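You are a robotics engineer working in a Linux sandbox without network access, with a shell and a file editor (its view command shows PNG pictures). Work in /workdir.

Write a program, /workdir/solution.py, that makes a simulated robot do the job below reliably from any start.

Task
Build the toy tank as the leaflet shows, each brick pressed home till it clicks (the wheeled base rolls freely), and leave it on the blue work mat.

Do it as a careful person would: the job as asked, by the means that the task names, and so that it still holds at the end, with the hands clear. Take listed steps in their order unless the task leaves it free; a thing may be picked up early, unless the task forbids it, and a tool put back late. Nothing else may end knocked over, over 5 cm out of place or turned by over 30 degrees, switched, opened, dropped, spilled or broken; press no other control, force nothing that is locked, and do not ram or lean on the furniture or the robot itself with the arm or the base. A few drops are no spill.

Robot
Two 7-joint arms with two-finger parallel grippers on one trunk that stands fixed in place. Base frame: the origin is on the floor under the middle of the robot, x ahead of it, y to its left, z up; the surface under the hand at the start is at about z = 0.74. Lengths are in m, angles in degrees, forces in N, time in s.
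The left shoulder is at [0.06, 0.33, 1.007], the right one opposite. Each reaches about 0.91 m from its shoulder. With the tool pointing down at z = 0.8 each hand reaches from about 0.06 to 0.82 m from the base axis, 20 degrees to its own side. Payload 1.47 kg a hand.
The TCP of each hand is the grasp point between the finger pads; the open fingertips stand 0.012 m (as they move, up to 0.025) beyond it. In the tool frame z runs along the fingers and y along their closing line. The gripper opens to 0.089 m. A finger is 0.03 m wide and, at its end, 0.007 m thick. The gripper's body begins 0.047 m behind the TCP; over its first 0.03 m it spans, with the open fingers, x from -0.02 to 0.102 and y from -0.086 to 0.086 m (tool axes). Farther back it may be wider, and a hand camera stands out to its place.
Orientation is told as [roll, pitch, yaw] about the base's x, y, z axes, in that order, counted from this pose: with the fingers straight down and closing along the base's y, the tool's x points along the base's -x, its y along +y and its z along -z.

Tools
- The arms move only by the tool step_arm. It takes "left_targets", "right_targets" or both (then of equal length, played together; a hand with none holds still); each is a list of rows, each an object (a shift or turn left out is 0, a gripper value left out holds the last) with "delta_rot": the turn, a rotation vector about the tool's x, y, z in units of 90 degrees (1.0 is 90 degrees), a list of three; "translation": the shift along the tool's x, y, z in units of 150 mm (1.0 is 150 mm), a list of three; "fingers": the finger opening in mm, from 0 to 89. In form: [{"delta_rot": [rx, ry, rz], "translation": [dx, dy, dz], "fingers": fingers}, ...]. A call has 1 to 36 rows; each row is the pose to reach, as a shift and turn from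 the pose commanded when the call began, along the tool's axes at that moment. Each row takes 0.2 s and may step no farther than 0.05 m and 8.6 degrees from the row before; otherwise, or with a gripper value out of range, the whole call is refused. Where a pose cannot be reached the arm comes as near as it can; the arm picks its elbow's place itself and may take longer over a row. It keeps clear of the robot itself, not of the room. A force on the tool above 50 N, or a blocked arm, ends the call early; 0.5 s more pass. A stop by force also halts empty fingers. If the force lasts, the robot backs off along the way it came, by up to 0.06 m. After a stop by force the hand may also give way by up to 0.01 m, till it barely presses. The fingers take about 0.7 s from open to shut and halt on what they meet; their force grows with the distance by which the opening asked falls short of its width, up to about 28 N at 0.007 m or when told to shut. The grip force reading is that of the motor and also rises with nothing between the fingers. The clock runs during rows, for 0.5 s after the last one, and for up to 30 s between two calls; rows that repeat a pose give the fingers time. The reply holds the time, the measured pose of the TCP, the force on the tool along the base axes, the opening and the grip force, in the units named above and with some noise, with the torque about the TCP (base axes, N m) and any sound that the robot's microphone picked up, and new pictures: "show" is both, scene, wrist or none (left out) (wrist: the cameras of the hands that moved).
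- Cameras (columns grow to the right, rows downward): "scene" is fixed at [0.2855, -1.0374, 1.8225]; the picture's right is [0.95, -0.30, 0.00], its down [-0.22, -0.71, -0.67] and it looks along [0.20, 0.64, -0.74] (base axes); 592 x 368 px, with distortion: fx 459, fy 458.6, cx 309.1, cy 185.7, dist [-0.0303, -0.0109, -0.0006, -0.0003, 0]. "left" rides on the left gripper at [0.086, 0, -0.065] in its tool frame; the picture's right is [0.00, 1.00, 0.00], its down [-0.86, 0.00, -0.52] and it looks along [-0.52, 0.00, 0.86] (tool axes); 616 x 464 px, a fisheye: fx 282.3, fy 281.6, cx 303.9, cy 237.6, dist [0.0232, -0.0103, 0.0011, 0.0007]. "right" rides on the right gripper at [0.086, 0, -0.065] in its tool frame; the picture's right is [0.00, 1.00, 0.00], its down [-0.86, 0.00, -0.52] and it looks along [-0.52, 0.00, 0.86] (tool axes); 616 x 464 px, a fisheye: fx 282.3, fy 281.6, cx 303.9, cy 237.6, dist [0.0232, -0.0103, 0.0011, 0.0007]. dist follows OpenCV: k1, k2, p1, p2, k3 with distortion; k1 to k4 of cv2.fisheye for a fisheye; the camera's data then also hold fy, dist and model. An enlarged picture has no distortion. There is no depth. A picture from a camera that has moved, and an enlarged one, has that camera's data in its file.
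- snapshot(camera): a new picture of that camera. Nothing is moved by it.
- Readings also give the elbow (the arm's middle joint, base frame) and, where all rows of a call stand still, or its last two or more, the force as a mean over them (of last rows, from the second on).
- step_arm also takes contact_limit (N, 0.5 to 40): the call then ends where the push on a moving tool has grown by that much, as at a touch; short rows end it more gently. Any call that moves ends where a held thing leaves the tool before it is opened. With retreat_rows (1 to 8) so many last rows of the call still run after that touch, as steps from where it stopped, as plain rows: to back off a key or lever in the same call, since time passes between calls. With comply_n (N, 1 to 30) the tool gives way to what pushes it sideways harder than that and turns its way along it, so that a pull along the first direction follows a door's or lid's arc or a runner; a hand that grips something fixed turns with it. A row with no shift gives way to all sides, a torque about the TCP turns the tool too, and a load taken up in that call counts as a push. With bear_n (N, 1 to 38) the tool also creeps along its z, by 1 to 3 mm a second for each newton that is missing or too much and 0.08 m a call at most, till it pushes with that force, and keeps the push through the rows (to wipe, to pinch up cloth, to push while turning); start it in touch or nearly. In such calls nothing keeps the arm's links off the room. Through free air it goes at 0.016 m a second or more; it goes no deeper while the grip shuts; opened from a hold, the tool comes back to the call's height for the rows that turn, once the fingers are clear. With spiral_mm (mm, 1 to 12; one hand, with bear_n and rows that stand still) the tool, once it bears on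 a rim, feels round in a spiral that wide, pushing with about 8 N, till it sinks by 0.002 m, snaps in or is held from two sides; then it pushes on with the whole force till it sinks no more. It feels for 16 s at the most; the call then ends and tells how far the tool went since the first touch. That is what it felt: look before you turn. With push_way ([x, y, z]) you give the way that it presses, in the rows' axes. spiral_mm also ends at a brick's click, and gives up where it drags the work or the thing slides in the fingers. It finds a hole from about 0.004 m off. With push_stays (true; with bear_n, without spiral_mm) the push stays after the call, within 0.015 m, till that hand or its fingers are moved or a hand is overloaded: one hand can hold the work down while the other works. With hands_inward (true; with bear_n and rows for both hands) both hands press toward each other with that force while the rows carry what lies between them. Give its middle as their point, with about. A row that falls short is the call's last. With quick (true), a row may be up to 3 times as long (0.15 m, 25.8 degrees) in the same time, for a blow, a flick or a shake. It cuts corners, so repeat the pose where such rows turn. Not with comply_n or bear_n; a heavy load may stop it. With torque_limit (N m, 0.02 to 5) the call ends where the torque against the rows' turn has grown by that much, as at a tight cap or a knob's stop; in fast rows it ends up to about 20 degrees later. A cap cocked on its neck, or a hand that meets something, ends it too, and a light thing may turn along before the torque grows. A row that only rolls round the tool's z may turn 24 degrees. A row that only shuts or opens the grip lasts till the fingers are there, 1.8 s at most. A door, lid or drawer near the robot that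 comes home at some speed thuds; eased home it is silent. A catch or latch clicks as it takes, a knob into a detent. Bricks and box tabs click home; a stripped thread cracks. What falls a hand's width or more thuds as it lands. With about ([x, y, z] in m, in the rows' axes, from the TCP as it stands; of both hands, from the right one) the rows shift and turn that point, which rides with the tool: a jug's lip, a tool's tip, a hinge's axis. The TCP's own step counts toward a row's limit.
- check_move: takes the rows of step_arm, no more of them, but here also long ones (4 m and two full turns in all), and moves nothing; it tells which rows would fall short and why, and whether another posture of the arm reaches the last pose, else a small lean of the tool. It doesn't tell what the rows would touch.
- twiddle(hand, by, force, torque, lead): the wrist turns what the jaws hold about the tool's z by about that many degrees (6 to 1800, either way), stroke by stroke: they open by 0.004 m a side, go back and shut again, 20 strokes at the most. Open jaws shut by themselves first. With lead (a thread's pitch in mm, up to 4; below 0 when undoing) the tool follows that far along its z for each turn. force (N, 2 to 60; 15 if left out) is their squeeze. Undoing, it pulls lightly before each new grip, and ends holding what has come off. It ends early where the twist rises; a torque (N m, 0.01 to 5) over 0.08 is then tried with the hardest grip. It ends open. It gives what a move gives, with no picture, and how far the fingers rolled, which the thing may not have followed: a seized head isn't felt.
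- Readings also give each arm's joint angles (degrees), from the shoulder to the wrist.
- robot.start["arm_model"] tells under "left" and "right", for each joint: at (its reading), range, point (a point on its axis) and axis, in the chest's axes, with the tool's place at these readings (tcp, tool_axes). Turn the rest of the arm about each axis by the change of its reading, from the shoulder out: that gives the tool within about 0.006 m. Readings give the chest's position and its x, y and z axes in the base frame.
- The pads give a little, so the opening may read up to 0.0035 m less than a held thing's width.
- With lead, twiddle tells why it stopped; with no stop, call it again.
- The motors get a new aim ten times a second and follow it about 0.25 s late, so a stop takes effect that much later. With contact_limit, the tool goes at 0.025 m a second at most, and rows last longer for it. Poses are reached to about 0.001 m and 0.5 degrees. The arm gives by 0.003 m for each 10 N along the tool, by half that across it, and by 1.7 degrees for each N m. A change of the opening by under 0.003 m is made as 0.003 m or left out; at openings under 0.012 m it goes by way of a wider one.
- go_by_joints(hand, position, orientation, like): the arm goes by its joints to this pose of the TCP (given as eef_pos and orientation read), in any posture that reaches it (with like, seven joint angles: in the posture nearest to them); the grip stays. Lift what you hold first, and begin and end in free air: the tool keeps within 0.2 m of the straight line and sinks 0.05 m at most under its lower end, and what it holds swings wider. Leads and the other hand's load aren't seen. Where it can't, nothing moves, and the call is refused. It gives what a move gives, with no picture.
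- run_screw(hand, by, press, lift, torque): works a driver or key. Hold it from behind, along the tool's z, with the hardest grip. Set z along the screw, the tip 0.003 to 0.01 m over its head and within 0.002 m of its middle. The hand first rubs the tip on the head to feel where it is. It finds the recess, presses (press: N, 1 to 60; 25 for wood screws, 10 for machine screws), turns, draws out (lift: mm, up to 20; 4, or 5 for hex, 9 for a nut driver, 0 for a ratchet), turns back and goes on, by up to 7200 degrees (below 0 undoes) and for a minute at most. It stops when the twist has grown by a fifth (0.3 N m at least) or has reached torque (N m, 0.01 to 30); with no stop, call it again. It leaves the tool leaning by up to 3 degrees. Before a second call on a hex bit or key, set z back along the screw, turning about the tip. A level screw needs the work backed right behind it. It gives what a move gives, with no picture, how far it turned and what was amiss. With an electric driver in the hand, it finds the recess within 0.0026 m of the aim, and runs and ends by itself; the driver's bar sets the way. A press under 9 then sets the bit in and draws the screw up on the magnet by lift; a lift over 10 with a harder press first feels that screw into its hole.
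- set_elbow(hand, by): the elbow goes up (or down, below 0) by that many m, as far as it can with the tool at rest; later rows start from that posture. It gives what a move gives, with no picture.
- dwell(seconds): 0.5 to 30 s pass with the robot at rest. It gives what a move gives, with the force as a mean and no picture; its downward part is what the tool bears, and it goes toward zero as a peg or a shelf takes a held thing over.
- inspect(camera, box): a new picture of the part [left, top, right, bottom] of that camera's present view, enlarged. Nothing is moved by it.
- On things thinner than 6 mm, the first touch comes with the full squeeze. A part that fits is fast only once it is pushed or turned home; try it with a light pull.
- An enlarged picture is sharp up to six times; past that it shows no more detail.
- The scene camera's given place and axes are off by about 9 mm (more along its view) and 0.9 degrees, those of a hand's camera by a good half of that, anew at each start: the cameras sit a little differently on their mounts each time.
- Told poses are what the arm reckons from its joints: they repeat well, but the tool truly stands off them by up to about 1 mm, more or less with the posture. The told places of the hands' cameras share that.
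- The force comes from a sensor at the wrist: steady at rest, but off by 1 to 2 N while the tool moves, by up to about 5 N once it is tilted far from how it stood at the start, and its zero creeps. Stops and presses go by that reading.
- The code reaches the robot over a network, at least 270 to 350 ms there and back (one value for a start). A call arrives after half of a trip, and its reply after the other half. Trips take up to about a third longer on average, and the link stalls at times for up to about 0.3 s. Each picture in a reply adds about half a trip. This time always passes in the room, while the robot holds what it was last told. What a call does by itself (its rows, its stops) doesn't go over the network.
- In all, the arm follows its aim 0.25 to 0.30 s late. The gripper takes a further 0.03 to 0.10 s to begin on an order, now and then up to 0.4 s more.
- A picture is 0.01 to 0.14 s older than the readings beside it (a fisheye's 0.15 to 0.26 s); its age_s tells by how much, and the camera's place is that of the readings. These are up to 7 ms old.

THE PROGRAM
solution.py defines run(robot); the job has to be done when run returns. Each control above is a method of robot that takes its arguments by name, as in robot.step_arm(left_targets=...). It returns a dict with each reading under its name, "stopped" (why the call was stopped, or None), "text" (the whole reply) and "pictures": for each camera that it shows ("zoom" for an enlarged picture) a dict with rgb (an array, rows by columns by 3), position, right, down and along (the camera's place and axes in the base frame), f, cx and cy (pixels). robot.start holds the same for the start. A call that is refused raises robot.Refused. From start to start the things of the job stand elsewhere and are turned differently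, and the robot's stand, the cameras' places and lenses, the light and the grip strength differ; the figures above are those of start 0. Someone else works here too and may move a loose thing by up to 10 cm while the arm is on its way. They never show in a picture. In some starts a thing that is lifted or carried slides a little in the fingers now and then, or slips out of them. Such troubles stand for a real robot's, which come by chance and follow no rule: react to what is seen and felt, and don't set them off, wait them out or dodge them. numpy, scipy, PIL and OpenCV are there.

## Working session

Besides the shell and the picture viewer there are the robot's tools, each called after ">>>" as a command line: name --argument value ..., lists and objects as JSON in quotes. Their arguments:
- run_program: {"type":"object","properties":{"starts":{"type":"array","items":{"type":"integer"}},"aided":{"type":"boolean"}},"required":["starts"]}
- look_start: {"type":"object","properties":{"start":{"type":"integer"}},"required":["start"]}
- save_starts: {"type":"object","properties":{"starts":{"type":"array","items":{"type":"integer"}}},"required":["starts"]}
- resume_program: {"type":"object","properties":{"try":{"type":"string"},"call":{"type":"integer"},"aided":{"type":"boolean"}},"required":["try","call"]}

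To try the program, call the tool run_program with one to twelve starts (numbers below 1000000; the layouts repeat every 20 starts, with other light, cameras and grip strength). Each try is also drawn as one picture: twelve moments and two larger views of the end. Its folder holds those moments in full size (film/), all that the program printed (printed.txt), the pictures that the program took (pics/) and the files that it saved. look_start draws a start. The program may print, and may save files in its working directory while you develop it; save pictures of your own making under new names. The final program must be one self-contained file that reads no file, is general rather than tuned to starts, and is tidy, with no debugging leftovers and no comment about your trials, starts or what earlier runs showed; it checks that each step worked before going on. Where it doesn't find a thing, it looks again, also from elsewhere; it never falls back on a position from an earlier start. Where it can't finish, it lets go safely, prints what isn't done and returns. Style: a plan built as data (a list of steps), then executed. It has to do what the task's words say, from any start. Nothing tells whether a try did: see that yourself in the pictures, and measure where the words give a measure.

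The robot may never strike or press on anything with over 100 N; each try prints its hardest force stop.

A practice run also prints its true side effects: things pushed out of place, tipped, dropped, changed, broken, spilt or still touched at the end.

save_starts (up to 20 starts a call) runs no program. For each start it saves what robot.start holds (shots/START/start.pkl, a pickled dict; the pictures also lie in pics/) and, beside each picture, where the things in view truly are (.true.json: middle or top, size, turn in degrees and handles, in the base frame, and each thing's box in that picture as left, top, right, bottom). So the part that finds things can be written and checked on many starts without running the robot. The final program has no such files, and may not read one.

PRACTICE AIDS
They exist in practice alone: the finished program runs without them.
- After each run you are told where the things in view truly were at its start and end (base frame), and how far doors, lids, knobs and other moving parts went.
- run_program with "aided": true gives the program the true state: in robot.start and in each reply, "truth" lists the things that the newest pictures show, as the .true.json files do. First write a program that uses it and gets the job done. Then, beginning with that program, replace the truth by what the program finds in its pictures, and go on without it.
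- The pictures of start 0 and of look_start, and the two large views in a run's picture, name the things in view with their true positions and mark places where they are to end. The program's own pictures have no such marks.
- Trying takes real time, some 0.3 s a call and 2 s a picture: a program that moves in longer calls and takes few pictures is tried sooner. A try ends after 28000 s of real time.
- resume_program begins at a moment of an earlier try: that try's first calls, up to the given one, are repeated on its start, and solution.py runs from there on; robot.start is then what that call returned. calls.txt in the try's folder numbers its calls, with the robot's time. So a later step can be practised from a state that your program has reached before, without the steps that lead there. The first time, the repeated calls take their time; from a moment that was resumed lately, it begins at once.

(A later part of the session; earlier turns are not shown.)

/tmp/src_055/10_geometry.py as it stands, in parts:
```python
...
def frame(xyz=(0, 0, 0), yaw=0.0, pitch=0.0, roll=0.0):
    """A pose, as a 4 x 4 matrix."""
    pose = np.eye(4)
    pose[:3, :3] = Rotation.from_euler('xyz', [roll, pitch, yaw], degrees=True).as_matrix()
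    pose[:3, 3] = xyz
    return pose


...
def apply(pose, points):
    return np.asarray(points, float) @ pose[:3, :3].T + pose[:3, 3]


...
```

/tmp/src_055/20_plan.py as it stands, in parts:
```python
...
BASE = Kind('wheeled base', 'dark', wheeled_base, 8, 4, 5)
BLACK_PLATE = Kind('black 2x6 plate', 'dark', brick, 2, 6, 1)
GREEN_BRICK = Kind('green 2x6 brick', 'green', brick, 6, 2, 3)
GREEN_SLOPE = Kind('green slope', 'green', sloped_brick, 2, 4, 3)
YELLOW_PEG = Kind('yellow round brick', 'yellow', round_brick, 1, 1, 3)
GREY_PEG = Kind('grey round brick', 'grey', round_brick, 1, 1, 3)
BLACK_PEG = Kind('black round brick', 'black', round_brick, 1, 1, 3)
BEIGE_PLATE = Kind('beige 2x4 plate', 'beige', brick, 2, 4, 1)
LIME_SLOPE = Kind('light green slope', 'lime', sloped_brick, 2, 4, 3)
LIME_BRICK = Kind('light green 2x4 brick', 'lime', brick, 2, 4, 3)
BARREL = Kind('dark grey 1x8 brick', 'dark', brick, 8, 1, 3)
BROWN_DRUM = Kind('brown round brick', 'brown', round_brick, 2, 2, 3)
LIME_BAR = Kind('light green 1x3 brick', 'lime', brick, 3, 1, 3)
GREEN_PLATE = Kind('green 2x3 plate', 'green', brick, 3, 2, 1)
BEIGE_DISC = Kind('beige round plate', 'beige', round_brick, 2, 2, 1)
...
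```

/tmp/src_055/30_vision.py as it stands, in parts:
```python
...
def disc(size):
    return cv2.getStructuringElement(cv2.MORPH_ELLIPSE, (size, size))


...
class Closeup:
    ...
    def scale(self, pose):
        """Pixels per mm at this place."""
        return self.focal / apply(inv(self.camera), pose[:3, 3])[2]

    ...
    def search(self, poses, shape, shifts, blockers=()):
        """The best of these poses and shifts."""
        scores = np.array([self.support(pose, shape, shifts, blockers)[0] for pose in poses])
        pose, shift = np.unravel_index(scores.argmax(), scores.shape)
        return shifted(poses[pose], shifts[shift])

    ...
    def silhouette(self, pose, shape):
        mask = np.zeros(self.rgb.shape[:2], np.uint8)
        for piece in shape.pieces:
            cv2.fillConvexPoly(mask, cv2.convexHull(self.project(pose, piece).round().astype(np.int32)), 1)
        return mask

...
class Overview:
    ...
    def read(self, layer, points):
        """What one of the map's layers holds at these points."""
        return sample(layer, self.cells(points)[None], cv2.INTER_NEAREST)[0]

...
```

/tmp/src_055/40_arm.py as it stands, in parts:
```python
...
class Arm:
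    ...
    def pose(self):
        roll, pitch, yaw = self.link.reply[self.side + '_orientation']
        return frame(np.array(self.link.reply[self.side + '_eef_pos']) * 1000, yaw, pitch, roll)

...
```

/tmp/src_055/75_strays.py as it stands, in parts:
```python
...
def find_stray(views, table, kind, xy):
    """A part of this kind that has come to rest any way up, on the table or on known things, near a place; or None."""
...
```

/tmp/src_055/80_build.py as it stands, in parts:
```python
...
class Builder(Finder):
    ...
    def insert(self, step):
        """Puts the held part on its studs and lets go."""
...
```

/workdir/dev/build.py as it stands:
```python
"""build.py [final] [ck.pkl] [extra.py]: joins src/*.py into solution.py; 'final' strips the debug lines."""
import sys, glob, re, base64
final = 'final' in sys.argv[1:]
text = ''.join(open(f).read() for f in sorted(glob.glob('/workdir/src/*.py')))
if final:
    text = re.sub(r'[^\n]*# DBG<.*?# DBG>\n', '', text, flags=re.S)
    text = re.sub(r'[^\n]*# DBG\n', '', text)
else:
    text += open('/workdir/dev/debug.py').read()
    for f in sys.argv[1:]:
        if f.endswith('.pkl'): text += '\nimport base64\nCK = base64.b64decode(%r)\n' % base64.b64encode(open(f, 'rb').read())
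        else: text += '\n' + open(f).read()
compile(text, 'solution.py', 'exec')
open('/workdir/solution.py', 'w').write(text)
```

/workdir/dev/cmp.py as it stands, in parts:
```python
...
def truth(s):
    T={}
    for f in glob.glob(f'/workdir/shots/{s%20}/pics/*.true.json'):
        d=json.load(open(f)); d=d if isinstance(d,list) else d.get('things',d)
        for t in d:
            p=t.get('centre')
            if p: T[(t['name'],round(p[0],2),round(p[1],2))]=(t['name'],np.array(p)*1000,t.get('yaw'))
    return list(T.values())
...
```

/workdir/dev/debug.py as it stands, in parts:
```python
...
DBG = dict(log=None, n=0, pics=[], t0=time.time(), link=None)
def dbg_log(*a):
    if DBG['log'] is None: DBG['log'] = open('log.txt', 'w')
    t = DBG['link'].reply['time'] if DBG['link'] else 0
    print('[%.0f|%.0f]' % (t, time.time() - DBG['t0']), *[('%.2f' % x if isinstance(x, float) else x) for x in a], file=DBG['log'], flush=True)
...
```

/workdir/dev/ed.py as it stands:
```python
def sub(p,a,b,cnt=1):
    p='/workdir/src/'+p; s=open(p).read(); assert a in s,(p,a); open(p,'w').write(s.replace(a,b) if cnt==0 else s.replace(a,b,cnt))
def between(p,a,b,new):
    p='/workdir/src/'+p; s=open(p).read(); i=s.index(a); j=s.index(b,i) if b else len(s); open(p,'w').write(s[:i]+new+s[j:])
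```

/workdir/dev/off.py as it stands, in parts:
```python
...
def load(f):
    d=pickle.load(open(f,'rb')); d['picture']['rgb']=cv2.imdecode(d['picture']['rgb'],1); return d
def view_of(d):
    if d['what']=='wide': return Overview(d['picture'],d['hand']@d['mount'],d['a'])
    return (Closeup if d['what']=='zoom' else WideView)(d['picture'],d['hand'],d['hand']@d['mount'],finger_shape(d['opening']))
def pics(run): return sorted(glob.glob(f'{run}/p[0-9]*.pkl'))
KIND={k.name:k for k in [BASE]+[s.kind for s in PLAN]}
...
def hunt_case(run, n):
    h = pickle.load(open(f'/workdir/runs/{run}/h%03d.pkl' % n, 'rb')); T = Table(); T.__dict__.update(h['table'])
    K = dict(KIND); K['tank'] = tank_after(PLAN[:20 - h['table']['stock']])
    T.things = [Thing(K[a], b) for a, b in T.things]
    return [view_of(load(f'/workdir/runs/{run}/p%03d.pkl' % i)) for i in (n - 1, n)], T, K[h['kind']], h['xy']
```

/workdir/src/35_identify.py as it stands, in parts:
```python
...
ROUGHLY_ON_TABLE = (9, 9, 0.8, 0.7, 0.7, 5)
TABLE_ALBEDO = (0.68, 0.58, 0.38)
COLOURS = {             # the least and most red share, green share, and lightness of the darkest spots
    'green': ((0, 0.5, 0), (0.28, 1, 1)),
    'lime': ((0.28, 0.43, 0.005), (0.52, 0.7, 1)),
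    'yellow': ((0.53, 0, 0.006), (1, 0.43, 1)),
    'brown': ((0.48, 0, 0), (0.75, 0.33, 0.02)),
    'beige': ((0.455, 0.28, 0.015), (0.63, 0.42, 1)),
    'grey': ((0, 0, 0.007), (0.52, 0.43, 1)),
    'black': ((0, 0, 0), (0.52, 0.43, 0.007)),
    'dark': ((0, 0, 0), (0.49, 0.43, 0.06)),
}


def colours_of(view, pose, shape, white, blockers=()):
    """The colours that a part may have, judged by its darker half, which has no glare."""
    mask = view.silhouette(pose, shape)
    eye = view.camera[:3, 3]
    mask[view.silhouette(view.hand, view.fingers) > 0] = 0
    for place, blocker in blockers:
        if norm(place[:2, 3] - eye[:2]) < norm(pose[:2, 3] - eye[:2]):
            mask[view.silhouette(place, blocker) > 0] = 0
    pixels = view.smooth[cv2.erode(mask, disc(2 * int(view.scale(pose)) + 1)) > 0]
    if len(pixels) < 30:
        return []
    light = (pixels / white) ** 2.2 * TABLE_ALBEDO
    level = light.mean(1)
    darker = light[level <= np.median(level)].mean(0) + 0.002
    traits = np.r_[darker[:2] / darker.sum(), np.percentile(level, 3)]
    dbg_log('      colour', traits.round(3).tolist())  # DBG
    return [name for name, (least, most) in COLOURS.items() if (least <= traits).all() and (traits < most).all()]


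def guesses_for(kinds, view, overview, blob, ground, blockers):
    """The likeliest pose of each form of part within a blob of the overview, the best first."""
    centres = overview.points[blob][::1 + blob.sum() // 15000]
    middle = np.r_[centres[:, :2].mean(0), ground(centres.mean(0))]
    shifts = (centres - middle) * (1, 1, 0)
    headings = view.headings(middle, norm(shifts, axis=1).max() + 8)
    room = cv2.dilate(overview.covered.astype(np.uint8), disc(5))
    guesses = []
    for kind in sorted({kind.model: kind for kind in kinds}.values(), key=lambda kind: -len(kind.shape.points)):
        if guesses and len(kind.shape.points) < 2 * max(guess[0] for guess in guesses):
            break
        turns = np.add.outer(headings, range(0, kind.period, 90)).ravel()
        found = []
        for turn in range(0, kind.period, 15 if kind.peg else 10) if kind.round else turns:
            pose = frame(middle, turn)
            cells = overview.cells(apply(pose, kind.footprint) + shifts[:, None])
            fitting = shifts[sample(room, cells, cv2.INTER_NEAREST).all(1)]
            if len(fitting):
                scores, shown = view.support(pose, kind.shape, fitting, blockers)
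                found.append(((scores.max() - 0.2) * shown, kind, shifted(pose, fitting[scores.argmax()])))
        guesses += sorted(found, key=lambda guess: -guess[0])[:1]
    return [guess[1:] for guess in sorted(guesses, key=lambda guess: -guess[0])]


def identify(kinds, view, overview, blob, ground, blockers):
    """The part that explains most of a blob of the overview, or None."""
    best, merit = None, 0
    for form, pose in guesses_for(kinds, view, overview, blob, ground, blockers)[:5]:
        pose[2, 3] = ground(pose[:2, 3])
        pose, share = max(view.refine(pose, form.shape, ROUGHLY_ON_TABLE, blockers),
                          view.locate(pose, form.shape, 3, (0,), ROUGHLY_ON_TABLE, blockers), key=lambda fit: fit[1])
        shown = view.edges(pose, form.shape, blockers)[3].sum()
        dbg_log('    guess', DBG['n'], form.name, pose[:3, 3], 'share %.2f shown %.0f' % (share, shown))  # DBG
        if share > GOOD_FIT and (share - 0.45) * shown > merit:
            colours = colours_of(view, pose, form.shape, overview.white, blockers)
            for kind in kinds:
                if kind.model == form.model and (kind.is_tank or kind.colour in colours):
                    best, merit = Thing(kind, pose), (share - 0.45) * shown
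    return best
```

```bash
cd /workdir && sed -n 260,500p src/80_build.py
```

```text
        """Counts a part that was put on the tank as dropped there."""
        self.placed = None
        place = self.table.dropped[step.kind] = (self.tank.pose @ step.slot)[:2, 3]
        raise Trouble(f'the {step.kind.name} {why}', place)

    def pressing(self, step, share):
        """The hand's pose with the shut fingertips on a part's studs, that share of the way toward an end.
        On a slope they lean, so as to bear on the front of its one row of studs."""
        axis, end = step.kind.half.argmax(), step.kind.half.max() - PITCH / 2
        spot = np.r_[step.press, step.kind.height + STUD_HEIGHT]
        spot[axis] = np.interp(share, (-1, 0, 1), (-end, spot[axis], end))
        top = self.tank.pose @ step.slot @ frame(spot, pitch=4 * step.kind.sloped)
        hands = [top @ frame((0, 0, finger_depth(0)), yaw_of(grip.hand())) for grip in self.grips_for(step)]
        return min(hands, key=lambda hand: abs(wrap(yaw_of(hand) - yaw_of(self.right.aim))))

    def push_home(self, step, share):
        """Presses on a part ever harder until all is home. Tells whether it felt flush with its place."""
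        arm, hand = self.right, self.pressing(step, share)
        self.go(arm, raised(hand, 14), 0)
        arm.grip(0)
        arm.move(raised(hand, 6))
        for force in LIGHT_PUSHES if step.slot[0, 3] > 50 else PUSHES:
            arm.bear(force)
            proud = arm.pose[2, 3] - hand[2, 3]
            dbg_log('    push', force, params(inv(hand) @ arm.pose), arm.force @ self.tank.pose[:3, :3], int(self.all_home()))  # DBG
            if self.all_home() and proud < FLUSH or proud < -4:
                break
        arm.ease()
        arm.move(raised(arm.aim, 8), step=2)
        arm.move(raised(hand, 30))
        return abs(proud) < FLUSH

    def put_on(self, step):
        """Fetches a part, puts it on its studs and presses it home."""
        arm, table = self.right, self.table
        if self.placed:
            self.go(arm, raised(self.pressing(step, 0), 30), 50)
        else:
            if not arm.load:
                self.bring_back()
                self.fetch(self.grips_for(step))
                self.tank = self.find(self.tank.kind)
            self.insert(step)
        felt_flush = False
        for share in (*SHARES, None):
            part = self.look_at_placed(step)
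            if (part.pose - self.tank.pose @ step.slot)[2, 3] < FLUSH and (self.all_home() or felt_flush):
                break
            if share is None:
                table.things.append(part)
                self.give_up_on(step, 'did not go home')
            felt_flush = self.push_home(step, share)
            arm.grip(50)
        self.placed = None
        self.done.append(step)
        table.stock.remove(step.kind)
        table.stock[0] = self.tank.kind = tank_after(self.done)

    def firm_up(self):
        """While a click is missing, presses again on the parts whose studs are free, the newest first."""
        for step, share in product(reversed(self.done), SHARES):
            if self.all_home():
                return
            hand = self.pressing(step, share)
            if clearance(raised(hand, 2), 0, self.tank.outline()) > 1.5:
                dbg_log('firm up', step.kind.name, share)  # DBG
                self.go(self.right, raised(hand, LOOK_HEIGHT), 0)
                self.find_tank(self.view_of(step))
                self.push_home(step, share)
        dbg_log('UNHEARD', len(self.done) - self.link.home)  # DBG
        self.unheard += max(len(self.done) - self.link.home, 0)
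        self.link.home = len(self.done)

    def add(self, step):
        dbg_log('STEP', PLAN.index(step), step.kind.name)  # DBG
        self.tank = self.find(self.tank.kind)
        if step not in self.done:
            self.put_on(step)
        self.firm_up()

    def on_mat(self):
        return self.table.inside_mat(self.tank.feet()).min() > 0

    def reach_down(self, kind, pose, hold, width):
        """Takes hold of the tank, or of a part on it, which is at this pose in the tank's frame."""
        arm, tank = self.right, self.tank
        self.go(arm, raised(tank.pose @ pose @ hold, LOOK_HEIGHT), width + 9)
        self.find_tank(arm.closeup(apply(tank.pose, (0, 0, 50)), 90))
        hand = tank.pose @ pose @ hold
        arm.move(raised(hand, 30))
        if not arm.grope(hand) and arm.pose[2, 3] > hand[2, 3] + 2.5:
            raise Trouble(f'the fingers did not get down beside the {kind.name}', tank.xy)
        self.take_hold(arm, kind, hand, hold, width)

    def bring_back(self):
        """Carries the tank back to its site if it has been moved, and there is something to hold it by."""
        arm, table, site = self.right, self.table, self.table.site
        off = params(inv(self.tank.pose) @ site.pose)
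        if self.on_mat() and abs(off[1]) < 30 and abs(wrap(off[5], 180)) < 20:
            return
        if abs(off[5]) > 90:
            site.pose = site.pose @ frame(yaw=180)
        self.clear_site()
        tank = self.tank = self.find(self.tank.kind)
        holds = [(grip.hand(), grip.width) for grip in any_grips(BASE)]
        for step, turn in product(reversed(self.done), (0, 180)):
            if not step.kind.peg:
                grip = Grip(step.kind, step.across, step.offset, step.tips + 1, turn)
                holds.append((step.slot @ grip.hand(), grip.width))
        for hold, width in holds:
            hands = tank.pose @ hold, site.pose @ hold
            if (all(map(arm.reaches, hands)) and clearance(hands[0], width + 9, table.obstacles()) > 0.9
                    and clearance(hands[1], width + 9, table.obstacles(tank)) > 3):
                dbg_log('bring back', off, params(hold), width)  # DBG
                self.reach_down(tank.kind, frame(), hold, width)
                table.things.remove(tank)
                arm.move(raised(arm.aim, CARRY_HEIGHT))
                self.tank = self.put_down(arm, site.pose)
                table.things.append(self.tank)
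                return

    def finish(self):
        """Makes sure that the tank stands on the mat with each part home, and takes the hand away."""
        self.tank = self.find(self.tank.kind)
        self.firm_up()
        self.look_at(self.tank.xy)
        self.tank = self.find(self.tank.kind)
        if not self.on_mat():
            self.bring_back()
            raise Trouble('the tank was not on the mat')
        self.park(self.right)
        if not self.all_home():
            raise Trouble('a part popped loose')

    def free_hand(self, arm):
        """Lifts a hand clear, and sets down what it holds. A part that is on its studs is left there."""
        table = self.table
        arm.ease()
        if arm.load and arm.opening < 8:
            dbg_log('LOST', arm.load.kind.name, arm.pose[:3, 3], 'after', arm.link.reply['time'] - DBG['gripped'][0], arm.pose[:3, 3] - DBG['gripped'][1], 'to tank', self.tank and norm(self.tank.xy - arm.pose[:2, 3]))  # DBG
            table.dropped[arm.load.kind], arm.load = arm.pose[:2, 3], None
        if arm.load and self.placed:
            arm.load = None
            arm.grip(arm.opening + 9)
        arm.move(raised(arm.aim, np.clip(table.height + 150 - arm.aim[2, 3], 0, 55)))
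        if arm.load:
            self.set_aside(arm)

    def let_go(self, arm):
        """Frees a hand. If its part cannot be carried off, that is lowered and let go where it is."""
        for _ in range(3):
            with suppress(Trouble):
                self.free_hand(arm)
                if arm.failed_trips < 2:
                    return
        if arm.load:
            arm.touch((arm.aim[2, 3] - self.table.height, 4))
            self.table.dropped[arm.load.kind], arm.load = arm.pose[:2, 3], None
            arm.grip(arm.opening + 12)
            self.free_hand(arm)
        else:
            arm.unwind()

    def regrip(self, thing):
        """Tells whether a dropped part lies at its place. If so it is taken up again, or left where it sticks."""
        arm, kind = self.right, thing.kind
        if self.tank is None or [step.kind for step in PLAN[len(self.done):][:1]] != [kind]:
            return False
        step, self.tank = PLAN[len(self.done)], self.find(self.tank.kind)
        off = inv(self.tank.pose @ step.slot) @ thing.pose
        twist = 0 if kind.peg else wrap(yaw_of(off), kind.period)
        if norm(off[:2, 3]) > 3 or off[2, 3] > 8 or tilt_of(off) > 6 or abs(twist) > 5:
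            return False
        dbg_log('regrip', params(off))  # DBG
        grip = self.grips_for(step)[0]
        self.table.things = [other for other in self.table.things if other is not thing]
        self.reach_down(kind, step.slot @ frame(off[:3, 3], twist), grip.hand(), grip.width)
        del self.table.dropped[kind]
        self.placed = step
        if self.holds_fast(step):
            self.free_hand(arm)
        else:
            self.placed = None
            arm.move(raised(arm.aim, SIGHT_HEIGHT - 10))
        return True

    def recover(self, trouble):
        """Frees the hands after a trouble, looks at where it happened, and gathers what was dropped."""
        for arm in list(self.out):
            self.let_go(arm)
        for place in [place for place in (trouble.place, *self.table.dropped.values()) if place is not None]:
            self.look_at(place)
        for kind in list(self.table.dropped):
            if not self.regrip(self.find(kind)):
                self.standing(kind)

    def attempt(self, job):
        """Does a job, and tries again after each trouble. Returns the last trouble if it is not done."""
        trouble = None
        for _ in range(TRIES):
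            try:
                if trouble:
                    self.recover(trouble)
                job()
                return None
            except Trouble as new:
                if isinstance(trouble, Missing) and isinstance(new, Missing):
                    break
                trouble = new
            except (ValueError, IndexError, cv2.error) as error:
                dbg_log('ERROR', __import__('traceback').format_exc())  # DBG
                trouble = Trouble(f'a picture could not be made out ({error})')
            dbg_log('TROUBLE', trouble)  # DBG
        return trouble


def run(robot):
    builder = Builder(robot)
    jobs = [('find the table, the mat and the leaflet', builder.get_bearings),
            ('find the parts', builder.take_stock),
            ('set the wheeled base on the mat', builder.set_base),
            *[(f'press on a {step.kind.name} (picture {step.panel})', partial(builder.add, step)) for step in PLAN],
            ('leave the tank on the mat', builder.finish)]
    for number, (_, job) in enumerate(jobs):
        dbg_checkpoint(builder, number - 3) if number > 1 else None  # DBG
        trouble = builder.attempt(job)
        if trouble:
            for arm in list(builder.out):
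                with suppress(Trouble):
                    builder.let_go(arm)
                    builder.park(arm)
            print(f'Stopped, because {trouble}. Not done:', *[what for what, _ in jobs[number:]], sep='\n  ')
            dbg_log('GAVE UP', trouble)  # DBG
            return
    if builder.unheard:
        print(f'The tank stands on the mat with all parts flush. Clicks that were not heard: {builder.unheard}.')
    else:
        print(f'The tank stands on the mat, and all {len(PLAN)} parts clicked home.')
```

```bash
cd /workdir && python - <<'EOF'
import pickle, numpy as np, collections
d=pickle.load(open('/tmp/pegs.pkl','rb'))
R=collections.defaultdict(list)
for x in d: R[x['run']].append(x)
def rep(name,f):
    rs=[]
    for r,xs in R.items():
        g=[f(x) for x in xs if x['grey']]; b=[f(x) for x in xs if not x['grey']]
        if g and b: rs.append(min(g)/max(max(b),1e-4))
    v=np.array([f(x) for x in d]); G=np.array([x['grey'] for x in d])
    print('%-26s n %d within-run worst'%(name,len(rs)), np.sort(rs)[:5].round(2), 'across %.2f'%(v[G].min()/v[~G].max()))
lin=lambda a:(a/255)**2.2
rep('trait',lambda x:x['trait'])
for p in (0.5,1,2,3,5):
    rep('p%.1f'%p, lambda x:np.percentile(lin(x['px']).mean(1),p))
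    rep('p%.1f / ring50'%p, lambda x:np.percentile(lin(x['px']).mean(1),p)/np.percentile(lin(x['ring']).mean(1),50))
    rep('p%.1f / ring75'%p, lambda x:np.percentile(lin(x['px']).mean(1),p)/np.percentile(lin(x['ring']).mean(1),75))
print([ (x['run'],x['grey'],round(float((x['ring'][:,2]>1.45*x['ring'][:,0]).mean()),2)) for x in d if (x['ring'][:,2]>1.45*x['ring'][:,0]).mean()>0.1])
EOF
```

```text
trait                      n 51 within-run worst [1.46 1.91 1.92 2.   2.45] across 0.46
p0.5                       n 51 within-run worst [0.96 2.62 3.34 4.04 6.9 ] across 0.38
p0.5 / ring50              n 51 within-run worst [ 2.57  2.68  4.02  4.38 11.03] across 1.33
p0.5 / ring75              n 51 within-run worst [ 2.6   2.64  4.07  4.47 10.38] across 1.32
p1.0                       n 51 within-run worst [0.7  1.76 1.76 1.85 3.68] across 0.26
p1.0 / ring50              n 51 within-run worst [1.86 2.01 2.05 2.07 5.58] across 1.21
p1.0 / ring75              n 51 within-run worst [1.84 2.05 2.08 2.1  5.53] across 1.15
p2.0                       n 51 within-run worst [0.73 1.71 1.72 1.78 2.17] across 0.24
p2.0 / ring50              n 51 within-run worst [1.89 1.91 1.93 1.99 2.97] across 1.12
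p2.0 / ring75              n 51 within-run worst [1.87 1.93 1.97 2.02 2.94] across 1.07
p3.0                       n 51 within-run worst [0.9  1.81 1.81 1.96 2.28] across 0.28
p3.0 / ring50              n 51 within-run worst [2.02 2.11 2.13 2.35 2.89] across 1.12
p3.0 / ring75              n 51 within-run worst [2.05 2.14 2.17 2.32 2.85] across 1.07
p5.0                       n 51 within-run worst [0.82 1.76 2.02 2.12 2.2 ] across 0.34
p5.0 / ring50              n 51 within-run worst [2.3  2.33 2.55 2.66 3.99] across 1.60
p5.0 / ring75              n 51 within-run worst [2.34 2.34 2.58 2.69 3.82] across 1.48
[('034_start29', np.True_, 0.29), ('046_start49', np.True_, 0.29), ('055_start69', np.True_, 0.29)]
```

```bash
cd /workdir && ls -d runs/*_start* | wc -l && for r in runs/*_start*; do n=$(ls $r/p[0-9]*.pkl 2>/dev/null | wc -l); [ $n -gt 50 ] && echo -n "$(basename $r):$n "; done; echo; cat dev/cmp.py | head -30; grep -m3 "found" runs/055_start60/log.txt; df -h /workdir | tail -1
```

```text
148
019_start0:61 019_start10:59 019_start3:61 019_start4:62 019_start5:56 019_start6:56 020_start0:52 021_start11:62 021_start2:58 031_start11:392 032_start20:224 032_start21:72 032_start22:79 032_start23:149 032_start24:148 034_start26:802 034_start27:122 034_start28:158 034_start29:138 034_start30:155 034_start32:205 034_start33:165 034_start34:218 034_start35:270 034_start36:138 034_start37:134 034_start38:189 035_start20:148 035_start24:195 035_start26:131 035_start31:134 035_start35:173 035_start39:135 038_start31:67 040_start31:98 042_start31:76 043_start31:172 044_start31:51 046_start40:148 046_start41:153 046_start42:85 046_start43:139 046_start45:135 046_start47:132 046_start48:181 046_start49:135 046_start50:130 046_start52:204 046_start53:137 046_start54:139 049_start44:171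 049_start46:132 049_start51:129 049_start55:150 049_start56:313 049_start57:154 049_start58:163 049_start59:133 049_start62:160 055_start60:142 055_start61:127 055_start63:143 055_start64:178 055_start65:193 055_start66:131 055_start67:126 055_start68:154 055_start69:153 055_start70:132 055_start71:121 055_start72:175 058_start113:107 
"""cmp.py RUN... : survey result against truth"""
import sys,glob,json,pickle,re,numpy as np
def truth(s):
    T={}
    for f in glob.glob(f'/workdir/shots/{s%20}/pics/*.true.json'):
        d=json.load(open(f)); d=d if isinstance(d,list) else d.get('things',d)
        for t in d:
            p=t.get('centre')
            if p: T[(t['name'],round(p[0],2),round(p[1],2))]=(t['name'],np.array(p)*1000,t.get('yaw'))
    return list(T.values())
if __name__=='__main__':
  for r in sys.argv[1:]:
    s=int(re.search(r'start(\d+)',r).group(1)); T=truth(s)
    L=pickle.load(open(r+'/things.pkl','rb'))['loose']; errs=[]; out=[]
    used=set()
    for n,p,turn in T:
        d=[np.linalg.norm(q[:2,3]-p[:2]) for _,q in L]; i=int(np.argmin(d)) if d else 0
        if not d or d[i]>4: out.append(f'MISSING {n} {p[:2].round()}'); continue
        used.add(i); errs.append(L[i][1][:2,3]-p[:2])
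    errs=np.array(errs)
    print(r,len(T),len(L),'mean',errs.mean(0).round(2),'rms',errs.std(0).round(2),'max',np.abs(errs).max().round(1),out,[(n,q[:2,3].round().tolist()) for i,(n,q) in enumerate(L) if i not in used])
[114|114]   found 22 ('green 2x6 brick', array([492.65, 366.68, 740.33]), np.float64(9.7))
[114|117]   found 23 ('green 2x6 brick', array([459.05, 249.8 , 740.43]), np.float64(72.1))
[114|119]   found 24 ('black 2x6 plate', array([625.67, 261.44, 740.27]), np.float64(151.7))
/dev/vda        252G   17G   65G  21% /
```

```bash
cd /workdir && cat > dev/colours2.py <<'EOF'
exec(open('/workdir/dev/off.py').read())
sys.path.insert(0,'dev'); from cmp import truth
NAME={'dark grey wheeled base':BASE,'black two-by-six building plate':BLACK_PLATE,'green two-by-six brick':GREEN_BRICK,'yellow round brick':YELLOW_PEG,'green two-by-four sloped brick':GREEN_SLOPE,'beige two-by-four building plate':BEIGE_PLATE,'grey round brick':GREY_PEG,'light green two-by-four sloped brick':LIME_SLOPE,'light green two-by-four brick':LIME_BRICK,'brown round brick':BROWN_DRUM,'dark grey one-by-eight brick':BARREL}
out=[]
for r in sys.argv[2:]:
    s=int(re.search(r'start(\d+)',r).group(1)); T=truth(s)
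    ds={int(f[-7:-4]):f for f in pics(r)}
    for l in open(r+'/log.txt'):
        if 'STEP 0' in l or '] site' in l: break
        m=re.search(r"found (\d+) \('(.*?)', array\(\[(.*?)\]\), np.float64\((.*?)\)",l)
        if not m or m[2] not in KIND: continue
        n=int(m[1]); k=KIND[m[2]]; p=np.array([float(x) for x in m[3].split(',')]); pose=frame(p,float(m[4]))
        if n not in ds: continue
        d=load(ds[n])
        w=next(x for x in (load(ds[i]) for i in range(n,0,-1)) if x['what']=='wide')
        t=min(T,key=lambda t:norm(t[1][:2]-p[:2])); e=norm(t[1][:2]-p[:2])
        if e<4 and NAME[t[0]].model==k.model: k=NAME[t[0]]
        elif e>30 and k.peg: k=BLACK_PEG
        elif e>30 and k in (LIME_BAR,GREEN_PLATE,BEIGE_DISC): pass
        else: continue
        key=(r,w['t'])
        if DBG.get('key')!=key: DBG['key']=key; ov=view_of(w)
        v=view_of(d); mask=v.silhouette(pose,k.shape); sc=v.scale(pose)
        px=v.smooth[cv2.erode(mask, disc(2 * int(sc) + 1)) > 0]
        gap=cv2.distanceTransform(1-mask,cv2.DIST_L2,3)/sc
        ring=v.smooth[(gap>7)&(gap<15)]
        out.append(dict(kind=k.name,run=r,n=n,px=px[::1+len(px)//6000],white=ov.white,ring=ring[::1+len(ring)//3000]))
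pickle.dump(out,open(sys.argv[1],'wb')); print(len(out))
EOF
(python dev/colours2.py /tmp/colA.pkl runs/034_start* runs/035_start* runs/046_start* runs/032_start* & python dev/colours2.py /tmp/colB.pkl runs/049_start* runs/055_start* runs/058_start113 ; wait) 2>&1 | tail -5
```

```text
520
817
```

```bash
cd /workdir && cat > /tmp/ev.py <<'EOF'
import pickle, numpy as np, collections
D=pickle.load(open('/tmp/colA.pkl','rb'))+pickle.load(open('/tmp/colB.pkl','rb'))
A=(0.68, 0.58, 0.38)
def local(x):
    r=np.log((x['ring']+1)/x['white'])
    top=x['ring'][(np.ptp(r,axis=1)<0.25)&(r.mean(1)>-0.9)]
    return np.median(top,0) if len(top)>0.3*len(r) else x['white'], len(top)/len(r)
def traits(x,white,p):
    light=(x['px']/white)**2.2*A; level=light.mean(1)
    darker=light[level<=np.median(level)].mean(0)+0.002
    return np.r_[darker[:2]/darker.sum(), np.percentile(level,p)]
C={'wheeled base':'dark','black 2x6 plate':'dark','dark grey 1x8 brick':'dark'}
by=collections.defaultdict(list)
for x in D:
    w,sh=local(x)
    by[x['kind']].append(np.r_[traits(x,x['white'],3),traits(x,w,5),sh,(w/x['white']).mean()])
np.set_printoptions(precision=4,suppress=True,linewidth=200)
for k,v in by.items():
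    v=np.array(v); print('%-22s %3d'%(k,len(v)),'old',v[:,:3].min(0),v[:,:3].max(0),'\n%26s new'%'',v[:,3:6].min(0),v[:,3:6].max(0),'share %.2f shade %.2f..%.2f'%(v[:,6].min(),v[:,7].min(),v[:,7].max()))
g=np.sort(np.array(by['grey round brick'])[:,5]); b=np.sort(np.array(by['black round brick'])[:,5])[::-1]
print(g[:8],b[:8])
EOF
python /tmp/ev.py
```

```text
green 2x6 brick        131 old [0.0705 0.5307 0.0017] [0.2443 0.8058 0.0498] 
                           new [0.0588 0.5282 0.0113] [0.2442 0.824  0.0877] share 0.74 shade 0.51..0.95
black 2x6 plate        207 old [0.3197 0.3227 0.    ] [0.4348 0.346  0.0171] 
                           new [0.3197 0.3269 0.0001] [0.4728 0.348  0.0333] share 0.01 shade 0.49..1.09
green slope             62 old [0.0647 0.6387 0.0053] [0.2074 0.8068 0.0611] 
                           new [0.0646 0.6497 0.0194] [0.2012 0.8068 0.0811] share 0.92 shade 0.59..1.02
light green 1x3 brick   62 old [0.3767 0.4763 0.0181] [0.4259 0.5775 0.1645] 
                           new [0.3825 0.4766 0.0541] [0.4095 0.5882 0.2283] share 0.78 shade 0.62..1.06
black round brick      120 old [0.3613 0.3305 0.0001] [0.4385 0.3567 0.0122] 
                           new [0.3663 0.337  0.0005] [0.4404 0.3564 0.023 ] share 0.67 shade 0.57..1.04
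yellow round brick     120 old [0.5744 0.2437 0.0195] [0.7318 0.3175 0.1759] 
                           new [0.5776 0.2733 0.0578] [0.703  0.3176 0.1979] share 0.61 shade 0.54..1.04
light green 2x4 brick   64 old [0.3756 0.519  0.0181] [0.4119 0.6018 0.165 ] 
                           new [0.3778 0.5199 0.0725] [0.3964 0.6043 0.2149] share 0.86 shade 0.56..0.99
grey round brick        57 old [0.3427 0.3304 0.0065] [0.4354 0.3592 0.0889] 
                           new [0.3343 0.3354 0.0364] [0.4005 0.3572 0.1181] share 0.64 shade 0.53..1.01
wheeled base            73 old [0.3584 0.3232 0.0017] [0.4348 0.3481 0.0085] 
                           new [0.3557 0.3364 0.0047] [0.3801 0.3483 0.0162] share 0.83 shade 0.60..1.03
dark grey 1x8 brick     74 old [0.3332 0.3268 0.0022] [0.4506 0.3564 0.0301] 
                           new [0.3284 0.3308 0.0065] [0.4109 0.3545 0.083 ] share 0.60 shade 0.55..1.02
light green slope       80 old [0.3734 0.4969 0.0138] [0.4573 0.5832 0.1378] 
                           new [0.3729 0.5307 0.0232] [0.4103 0.5905 0.2243] share 0.71 shade 0.53..1.06
beige 2x4 plate         75 old [0.4579 0.3207 0.0281] [0.5674 0.3562 0.1641] 
                           new [0.4391 0.323  0.0806] [0.5452 0.3562 0.3385] share 0.84 shade 0.52..1.00
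green 2x3 plate         81 old [0.1026 0.5121 0.003 ] [0.2596 0.7573 0.0307] 
                           new [0.0967 0.5125 0.007 ] [0.2529 0.7646 0.0733] share 0.73 shade 0.55..1.07
brown round brick       68 old [0.4823 0.2568 0.0009] [0.6325 0.3146 0.0101] 
                           new [0.4741 0.2647 0.0033] [0.6292 0.3175 0.0353] share 0.57 shade 0.57..1.01
beige round plate       63 old [0.46   0.3161 0.0269] [0.5776 0.3538 0.1259] 
                           new [0.4481 0.3462 0.0719] [0.5254 0.3547 0.2668] share 0.86 shade 0.50..1.01
[0.0364 0.0373 0.0381 0.0398 0.0432 0.0493 0.05   0.0504] [0.023  0.023  0.0199 0.0185 0.0166 0.0163 0.0145 0.0098]
```

```bash
cd /workdir && cat >> /tmp/ev.py <<'EOF'
print('--- scalar shade')
def shade(x):
    r=np.log((x['ring']+1)/x['white'])
    top=r[(np.ptp(r,axis=1)<0.25)&(r.mean(1)>-0.9)]
    return np.exp(2.2*np.median(top.mean(1))) if len(top)>0.3*len(r) else 0.6
by=collections.defaultdict(list); S=[]
for x in D:
    s=shade(x); S.append(s); t=traits(x,x['white'],5)[2]; by[x['kind']].append((t/s,t/0.6))
print('shade pct',np.percentile(S,(1,10,50,90,99)))
for k,v in by.items(): v=np.array(v); print('%-22s'%k, v.min(0), v.max(0))
g=np.array(by['grey round brick']); b=np.array(by['black round brick'])
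print(np.sort(g[:,0])[:6],np.sort(b[:,0])[::-1][:6]); print(np.sort(g[:,1])[:10],np.sort(b[:,1])[::-1][:10])
EOF
python /tmp/ev.py | sed -n '/scalar/,$p'
```

```text
--- scalar shade
shade pct [0.2686 0.3885 0.6174 0.8467 1.0612]
green 2x6 brick        [0.0112 0.0044] [0.0868 0.0964]
black 2x6 plate        [0.0001 0.    ] [0.0331 0.0435]
green slope            [0.0193 0.0127] [0.0796 0.1062]
light green 1x3 brick  [0.0546 0.0346] [0.2231 0.3343]
black round brick      [0.0005 0.0004] [0.0227 0.0277]
yellow round brick     [0.0583 0.0474] [0.1939 0.3336]
light green 2x4 brick  [0.0714 0.0367] [0.2133 0.2987]
grey round brick       [0.0358 0.0156] [0.117  0.1706]
wheeled base           [0.0047 0.004 ] [0.0162 0.0177]
dark grey 1x8 brick    [0.0064 0.0059] [0.0825 0.0591]
light green slope      [0.0231 0.0277] [0.2267 0.2475]
beige 2x4 plate        [0.08   0.0513] [0.3441 0.3122]
green 2x3 plate        [0.007  0.0067] [0.0727 0.0596]
brown round brick      [0.0033 0.0022] [0.0389 0.0243]
beige round plate      [0.0712 0.0544] [0.2675 0.2396]
[0.0358 0.0367 0.0375 0.0392 0.0425 0.0487] [0.0227 0.0227 0.0196 0.0183 0.0163 0.0161]
[0.0156 0.0163 0.0204 0.027  0.0291 0.0313 0.0338 0.0362 0.0368 0.0418] [0.0277 0.0246 0.0246 0.0238 0.0214 0.0203 0.0152 0.0151 0.0121 0.012 ]
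```

```bash
cd /workdir && python - <<'EOF'
import sys; sys.path.insert(0,'dev'); from ed import *
between('35_identify.py',"COLOURS = {","def guesses_for",'''COLOURS = {             # the least and most red share, green share, and lightness of the darkest spots
    'green': ((0, 0.5, 0), (0.28, 1, 1)),
    'lime': ((0.28, 0.43, 0.01), (0.52, 0.7, 1)),
    'yellow': ((0.53, 0, 0.012), (1, 0.43, 1)),
    'brown': ((0.48, 0, 0), (0.75, 0.33, 0.055)),
    'beige': ((0.455, 0.28, 0.03), (0.63, 0.42, 1)),
    'grey': ((0, 0, 0.012), (0.52, 0.43, 1)),
    'black': ((0, 0, 0), (0.52, 0.43, 0.029)),
    'dark': ((0, 0, 0), (0.49, 0.43, 0.13)),
}


def lighting(view, mask, scale, white):
    """How much light falls on a part, which may be in shadow: judged by the table's top round it, if that shows."""
    gap = cv2.distanceTransform(1 - mask, cv2.DIST_L2, 3) / scale
    ratios = np.log((view.smooth[(gap > 7) & (gap < 15)] + 1) / white)
    top = ratios[(np.ptp(ratios, axis=1) < 0.25) & (ratios.mean(1) > -0.9)]
    return np.exp(GAMMA * np.median(top.mean(1))) if len(top) > 0.3 * len(ratios) else USUAL_LIGHTING


def colours_of(view, pose, shape, white, blockers=()):
    """The colours that a part may have, judged by its darker half, which has no glare."""
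    mask = view.silhouette(pose, shape)
    lit = lighting(view, mask, view.scale(pose), white)
    eye = view.camera[:3, 3]
    mask[view.silhouette(view.hand, view.fingers) > 0] = 0
    for place, blocker in blockers:
        if norm(place[:2, 3] - eye[:2]) < norm(pose[:2, 3] - eye[:2]):
            mask[view.silhouette(place, blocker) > 0] = 0
    pixels = view.smooth[cv2.erode(mask, disc(2 * int(view.scale(pose)) + 1)) > 0]
    if len(pixels) < 30:
        return []
    light = (pixels / white) ** GAMMA * TABLE_ALBEDO
    level = light.mean(1)
    darker = light[level <= np.median(level)].mean(0) + 0.002
    traits = np.r_[darker[:2] / darker.sum(), np.percentile(level, 5) / lit]
    dbg_log('      colour', traits.round(3).tolist(), lit)  # DBG
    return [name for name, (least, most) in COLOURS.items() if (least <= traits).all() and (traits < most).all()]


''')
sub('35_identify.py',"TABLE_ALBEDO = (0.68, 0.58, 0.38)\n","TABLE_ALBEDO, GAMMA, USUAL_LIGHTING = (0.68, 0.58, 0.38), 2.2, 0.6\n")
sub('35_identify.py','''    """The part that explains most of a blob of the overview, or None."""''','''    """The part that explains most of a blob of the overview, or None. Of two kinds that fit, the later is taken."""''')
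EOF
cat dev/ed.py; sed -n 1,50p src/35_identify.py | grep -n "def \|GAMMA"; cat dev/reid.py
```

```text
def sub(p,a,b,cnt=1):
    p='/workdir/src/'+p; s=open(p).read(); assert a in s,(p,a); open(p,'w').write(s.replace(a,b) if cnt==0 else s.replace(a,b,cnt))
def between(p,a,b,new):
    p='/workdir/src/'+p; s=open(p).read(); i=s.index(a); j=s.index(b,i) if b else len(s); open(p,'w').write(s[:i]+new+s[j:])
6:TABLE_ALBEDO, GAMMA, USUAL_LIGHTING = (0.68, 0.58, 0.38), 2.2, 0.6
19:def lighting(view, mask, scale, white):
24:    return np.exp(GAMMA * np.median(top.mean(1))) if len(top) > 0.3 * len(ratios) else USUAL_LIGHTING
27:def colours_of(view, pose, shape, white, blockers=()):
39:    light = (pixels / white) ** GAMMA * TABLE_ALBEDO
47:def guesses_for(kinds, view, overview, blob, ground, blockers):
"""old against new identify on the recorded survey pictures"""
exec(open('/workdir/dev/off.py').read())
from multiprocessing import Pool
cv2.setNumThreads(1)
def ident(kinds, view, overview, blob, ground, new):
    guesses = guesses_for(kinds, view, overview, blob, ground, [])[:5]; out = []
    for new in (0, 1):
        best, merit = None, 0
        for form, pose in guesses:
            pose = pose.copy(); pose[2, 3] = ground(pose[:2, 3]); prior = (9, 9, 0.8, 0.7, 0.7, 5)
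            pose, share = view.locate(pose, form.shape, 3, (0,), prior) if new else view.refine(pose, form.shape, prior, [])
            shown = view.edges(pose, form.shape, [])[3].sum()
            if share > GOOD_FIT and (share - 0.45) * shown > merit:
                colours = colours_of(view, pose, form.shape, overview.white, [])
                for kind in kinds:
                    if kind.model == form.model and kind.colour in colours:
                        best, merit = (kind.name, pose[:2, 3].round().tolist(), round(float(share), 2)), (share - 0.45) * shown
        out.append(best)
    return out
def job(run):
    ck = sorted(glob.glob(run + '/ck*.pkl'), key=lambda f: int(f.split('ck')[-1][:-4]))[0]
    st = pickle.load(open(ck, 'rb')); T = Table(); T.__dict__.update(st['table']); T.things = []; T.stock = [BASE] + [s.kind for s in PLAN]
    lines, n, ov = [], 0, None
    for f in pics(run)[:64]:
        d = load(f)
        if d['what'] == 'wide': ov = view_of(d); at = d['hand']; blobs = T.blobs(ov) if ov.white is not None else []
        elif d['what'] == 'zoom' and ov is not None and blobs and norm(d['hand'][:3, 3] - at[:3, 3]) < 1:
            blob = min(blobs, key=lambda b: norm(np.array(cv2.minEnclosingCircle(ov.points[b][:, :2].astype(np.float32))[0]) - np.array(d['a'])[:2]))
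            a, b = ident(T.stock, view_of(d), ov, blob, T.ground, 0); n += 1
            if (a is None) != (b is None) or a and (a[0] != b[0] or abs(a[2] - b[2]) > 0.05): lines.append(f'{f[5:]} {a} -> {b}')
    return n, lines
if __name__ == '__main__':
    with Pool(int(os.cpu_count())) as p:
        res = p.map(job, sys.argv[1:], 1)
    print(sum(r[0] for r in res)); print('\n'.join(l for r in res for l in r[1]))
```

```bash
cd /workdir && sed -e "s/^        v=view_of(d); mask=.*/        v=view_of(d); c=colours_of(v,pose,k.shape,ov.white); ok=k.colour in c and (k is not GREY_PEG or 'black' not in c); out.append(ok); ok or print(r,n,k.name,c); continue/" -e "s/^pickle.dump.*/print(len(out),sum(out))/" dev/colours2.py > dev/colours3.py && (python dev/colours3.py x runs/034_start* runs/035_start* runs/046_start* runs/032_start* & python dev/colours3.py x runs/049_start* runs/055_start* runs/058_start113 ; wait) 2>&1 | tail -20; ls runs/0[45]*/h[0-9]*.pkl | wc -l
```

```text
520 520
817 817
77
```

```bash
cd /workdir && cat > dev/rehunt.py <<'EOF'
exec(open('/workdir/dev/off.py').read())
from multiprocessing import Pool
cv2.setNumThreads(1)
def job(f):
    run=f.split('/')[1]; n=int(f[-7:-4])
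    line=[l for l in open(f'runs/{run}/log.txt') if re.search(r'hunt %d '%n,l)]
    if not line or 'None' in line[0]: return None
    try:
        views,T,kind,xy=hunt_case(run,n)
        t=find_stray(views,T,kind,xy)
    except Exception as e: return f'{run} {n} ERR {e!r}'
    return f'{run} {n} {kind.name}: '+('NONE' if t is None else str(apply(t.pose,kind.middle).round()))+'  was '+re.findall(r'\[[^\]]*\]',line[0])[-2]
if __name__=='__main__':
    with Pool(2) as p: print('\n'.join(r for r in p.map(job,sorted(glob.glob('runs/0[45]*/h[0-9]*.pkl')),1) if r))
EOF
time python dev/rehunt.py 2>&1 | tail -70
```

```text
Still running in the background as job /tmp/bash_jobs.1000/d77d3dbdf6c7 (pid 14005).
```

```bash
ps aux | grep rehunt | head; cat /tmp/bash_jobs.1000/d77d3dbdf6c7/stdout | tail
```

```text
agent    14350  0.0  0.0   4320  2680 ?        S    13:43   0:00 grep rehunt
```

```bash
cat /tmp/bash_jobs.1000/d77d3dbdf6c7/stdout | cut -c1-130
```

```text
040_start31 64 yellow round brick: [ 343. -612.  753.]  was [ 342.59 -612.41  753.03]
040_start31 70 yellow round brick: [ 445. -434.  748.]  was [ 445.11 -434.13  748.43]
040_start31 79 black round brick: [379.  30. 749.]  was [379.28  30.41 749.37]
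042_start31 9 black 2x6 plate: [ 479. -195.  782.]  was [ 479.06 -194.7   781.82]
042_start31 24 black 2x6 plate: [ 490. -163.  782.]  was [ 489.97 -162.51  781.8 ]
042_start31 43 green 2x6 brick: [ 516. -208.  794.]  was [ 516.07 -208.24  794.19]
042_start31 56 green 2x6 brick: [ 479. -210.  795.]  was [ 479.19 -210.35  794.68]
042_start31 70 green slope: [ 468. -151.  795.]  was [ 468.   -151.19  794.7 ]
043_start31 7 yellow round brick: [ 465. -280.  751.]  was [ 464.53 -280.35  750.8 ]
043_start31 24 grey round brick: [ 483. -226.  812.]  was [ 482.74 -225.97  811.89]
043_start31 36 beige 2x4 plate: [ 463. -142.  807.]  was [ 463.27 -141.76  807.13]
043_start31 50 light green 2x4 brick: [ 482. -181.  815.]  was [ 481.79 -180.97  814.96]
043_start31 62 brown round brick: [ 461. -118.  757.]  was [ 460.78 -117.61  756.82]
043_start31 68 brown round brick: [ 571. -298.  758.]  was [ 571.49 -298.45  758.48]
043_start31 84 dark grey 1x8 brick: [ 485. -257.  809.]  was [ 485.19 -257.39  809.12]
043_start31 89 dark grey 1x8 brick: [ 584. -300.  807.]  was [ 584.24 -300.09  806.6 ]
043_start31 138 black round brick: [ 294. -250.  749.]  was [ 293.95 -250.28  748.54]
043_start31 156 green 2x3 plate: [ 488. -190.  846.]  was [ 488.05 -189.57  845.59]
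043_start31 168 beige round plate: [ 491. -199.  850.]  was [ 491.21 -198.56  850.28]
046_start41 93 green slope: [612. -60. 791.]  was [611.52 -59.97 791.02]
046_start42 62 black 2x6 plate: [359.  83. 748.]  was [359.17  83.19 747.87]
046_start42 67 black 2x6 plate: [ 550. -312.  788.]  was [ 550.41 -311.91  788.01]
049_start58 70 black 2x6 plate: [ 481. -129.  782.]  was [ 480.72 -128.93  781.8 ]
055_start60 98 grey round brick: [512.  82. 752.]  was [511.62  82.06 752.21]
055_start65 57 black 2x6 plate: [ 475. -178.  782.]  was [ 475.02 -178.01  781.96]
055_start65 70 black 2x6 plate: [438. -82. 750.]  was [437.81 -82.42 750.16]
055_start65 75 black 2x6 plate: [ 549. -262.  752.]  was [ 549.32 -261.76  752.02]
055_start65 85 black 2x6 plate: [ 634. -298.  749.]  was [ 634.01 -298.34  748.77]
055_start65 90 black 2x6 plate: [ 539. -260.  765.]  was [ 539.43 -260.45  764.66]
055_start65 95 black 2x6 plate: [ 633. -269.  748.]  was [ 632.89 -269.44  748.12]
055_start65 100 black 2x6 plate: [ 538. -311.  788.]  was [ 537.97 -310.53  788.2 ]
```

```bash
cd /workdir && python dev/names.py; python dev/build.py dev/t_go.py && cat dev/t_go.py && cat dev/sum.sh && rm -rf /tmp/src_061 && cp -r src /tmp/src_061
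```

```text
unused local z in seen_from
unused local height in seen_from
unused local x in wheeled_base
unused local line in match
unused local across in match
unused local shape in search
unused local blockers in search
unused local labels in __init__
unused local stations in routes
unused local solids in travel
unused local without in obstacles
unused local xy in neighbours
unused local without in neighbours
unused local labels in blobs
unused local near in forget_doubtful
unused local x in stations
unused local y in stations
unused local poses in fit_mount
unused local tips in any_grips
unused local cost in free_spot
unused local pose in lambda
unused local blockers in fit_loose
unused local topples in turnings
unused local slot in grips_for
unused local top in pressing
unused local light in dbg_guess
unused local view in dbg_found
unused local n in run
unused local offset in once
unused local pitch in once
unused local skew in once
unused ['dbg_guess', 'run']
unknown attrs ['CELL', '__dict__']
longest line 2311370 over 120: 25
run_all = run
def run(robot):
    if 'CK' not in globals(): return run_all(robot)
    w, n = dbg_restore(robot)
    jobs = ([w.set_base] if n < 0 else []) + [partial(w.add, s) for s in PLAN[max(n, 0):]] + [w.finish]
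    for job in jobs:
        t = w.attempt(job)
        if t: dbg_log('GAVE UP', t); return
#!/bin/bash
# sum.sh NNN: troubles of a batch
for d in /workdir/runs/$1_start*; do echo "== $(basename $d) last $(grep STEP $d/log.txt | tail -1 | cut -c1-50) $(tail -1 $d/log.txt | cut -c1-14)"
grep "TROUBLE\|GAVE\|LOST\|leant\|thud\|out of reach" $d/log.txt | grep -v "TROUBLE.*held thing" | sed 's/^\[\([0-9]*\)|[0-9]*\]/\1/; s/  */ /g; s/; the commanded.*//' | cut -c1-150 | head -${2:-8}; done
```

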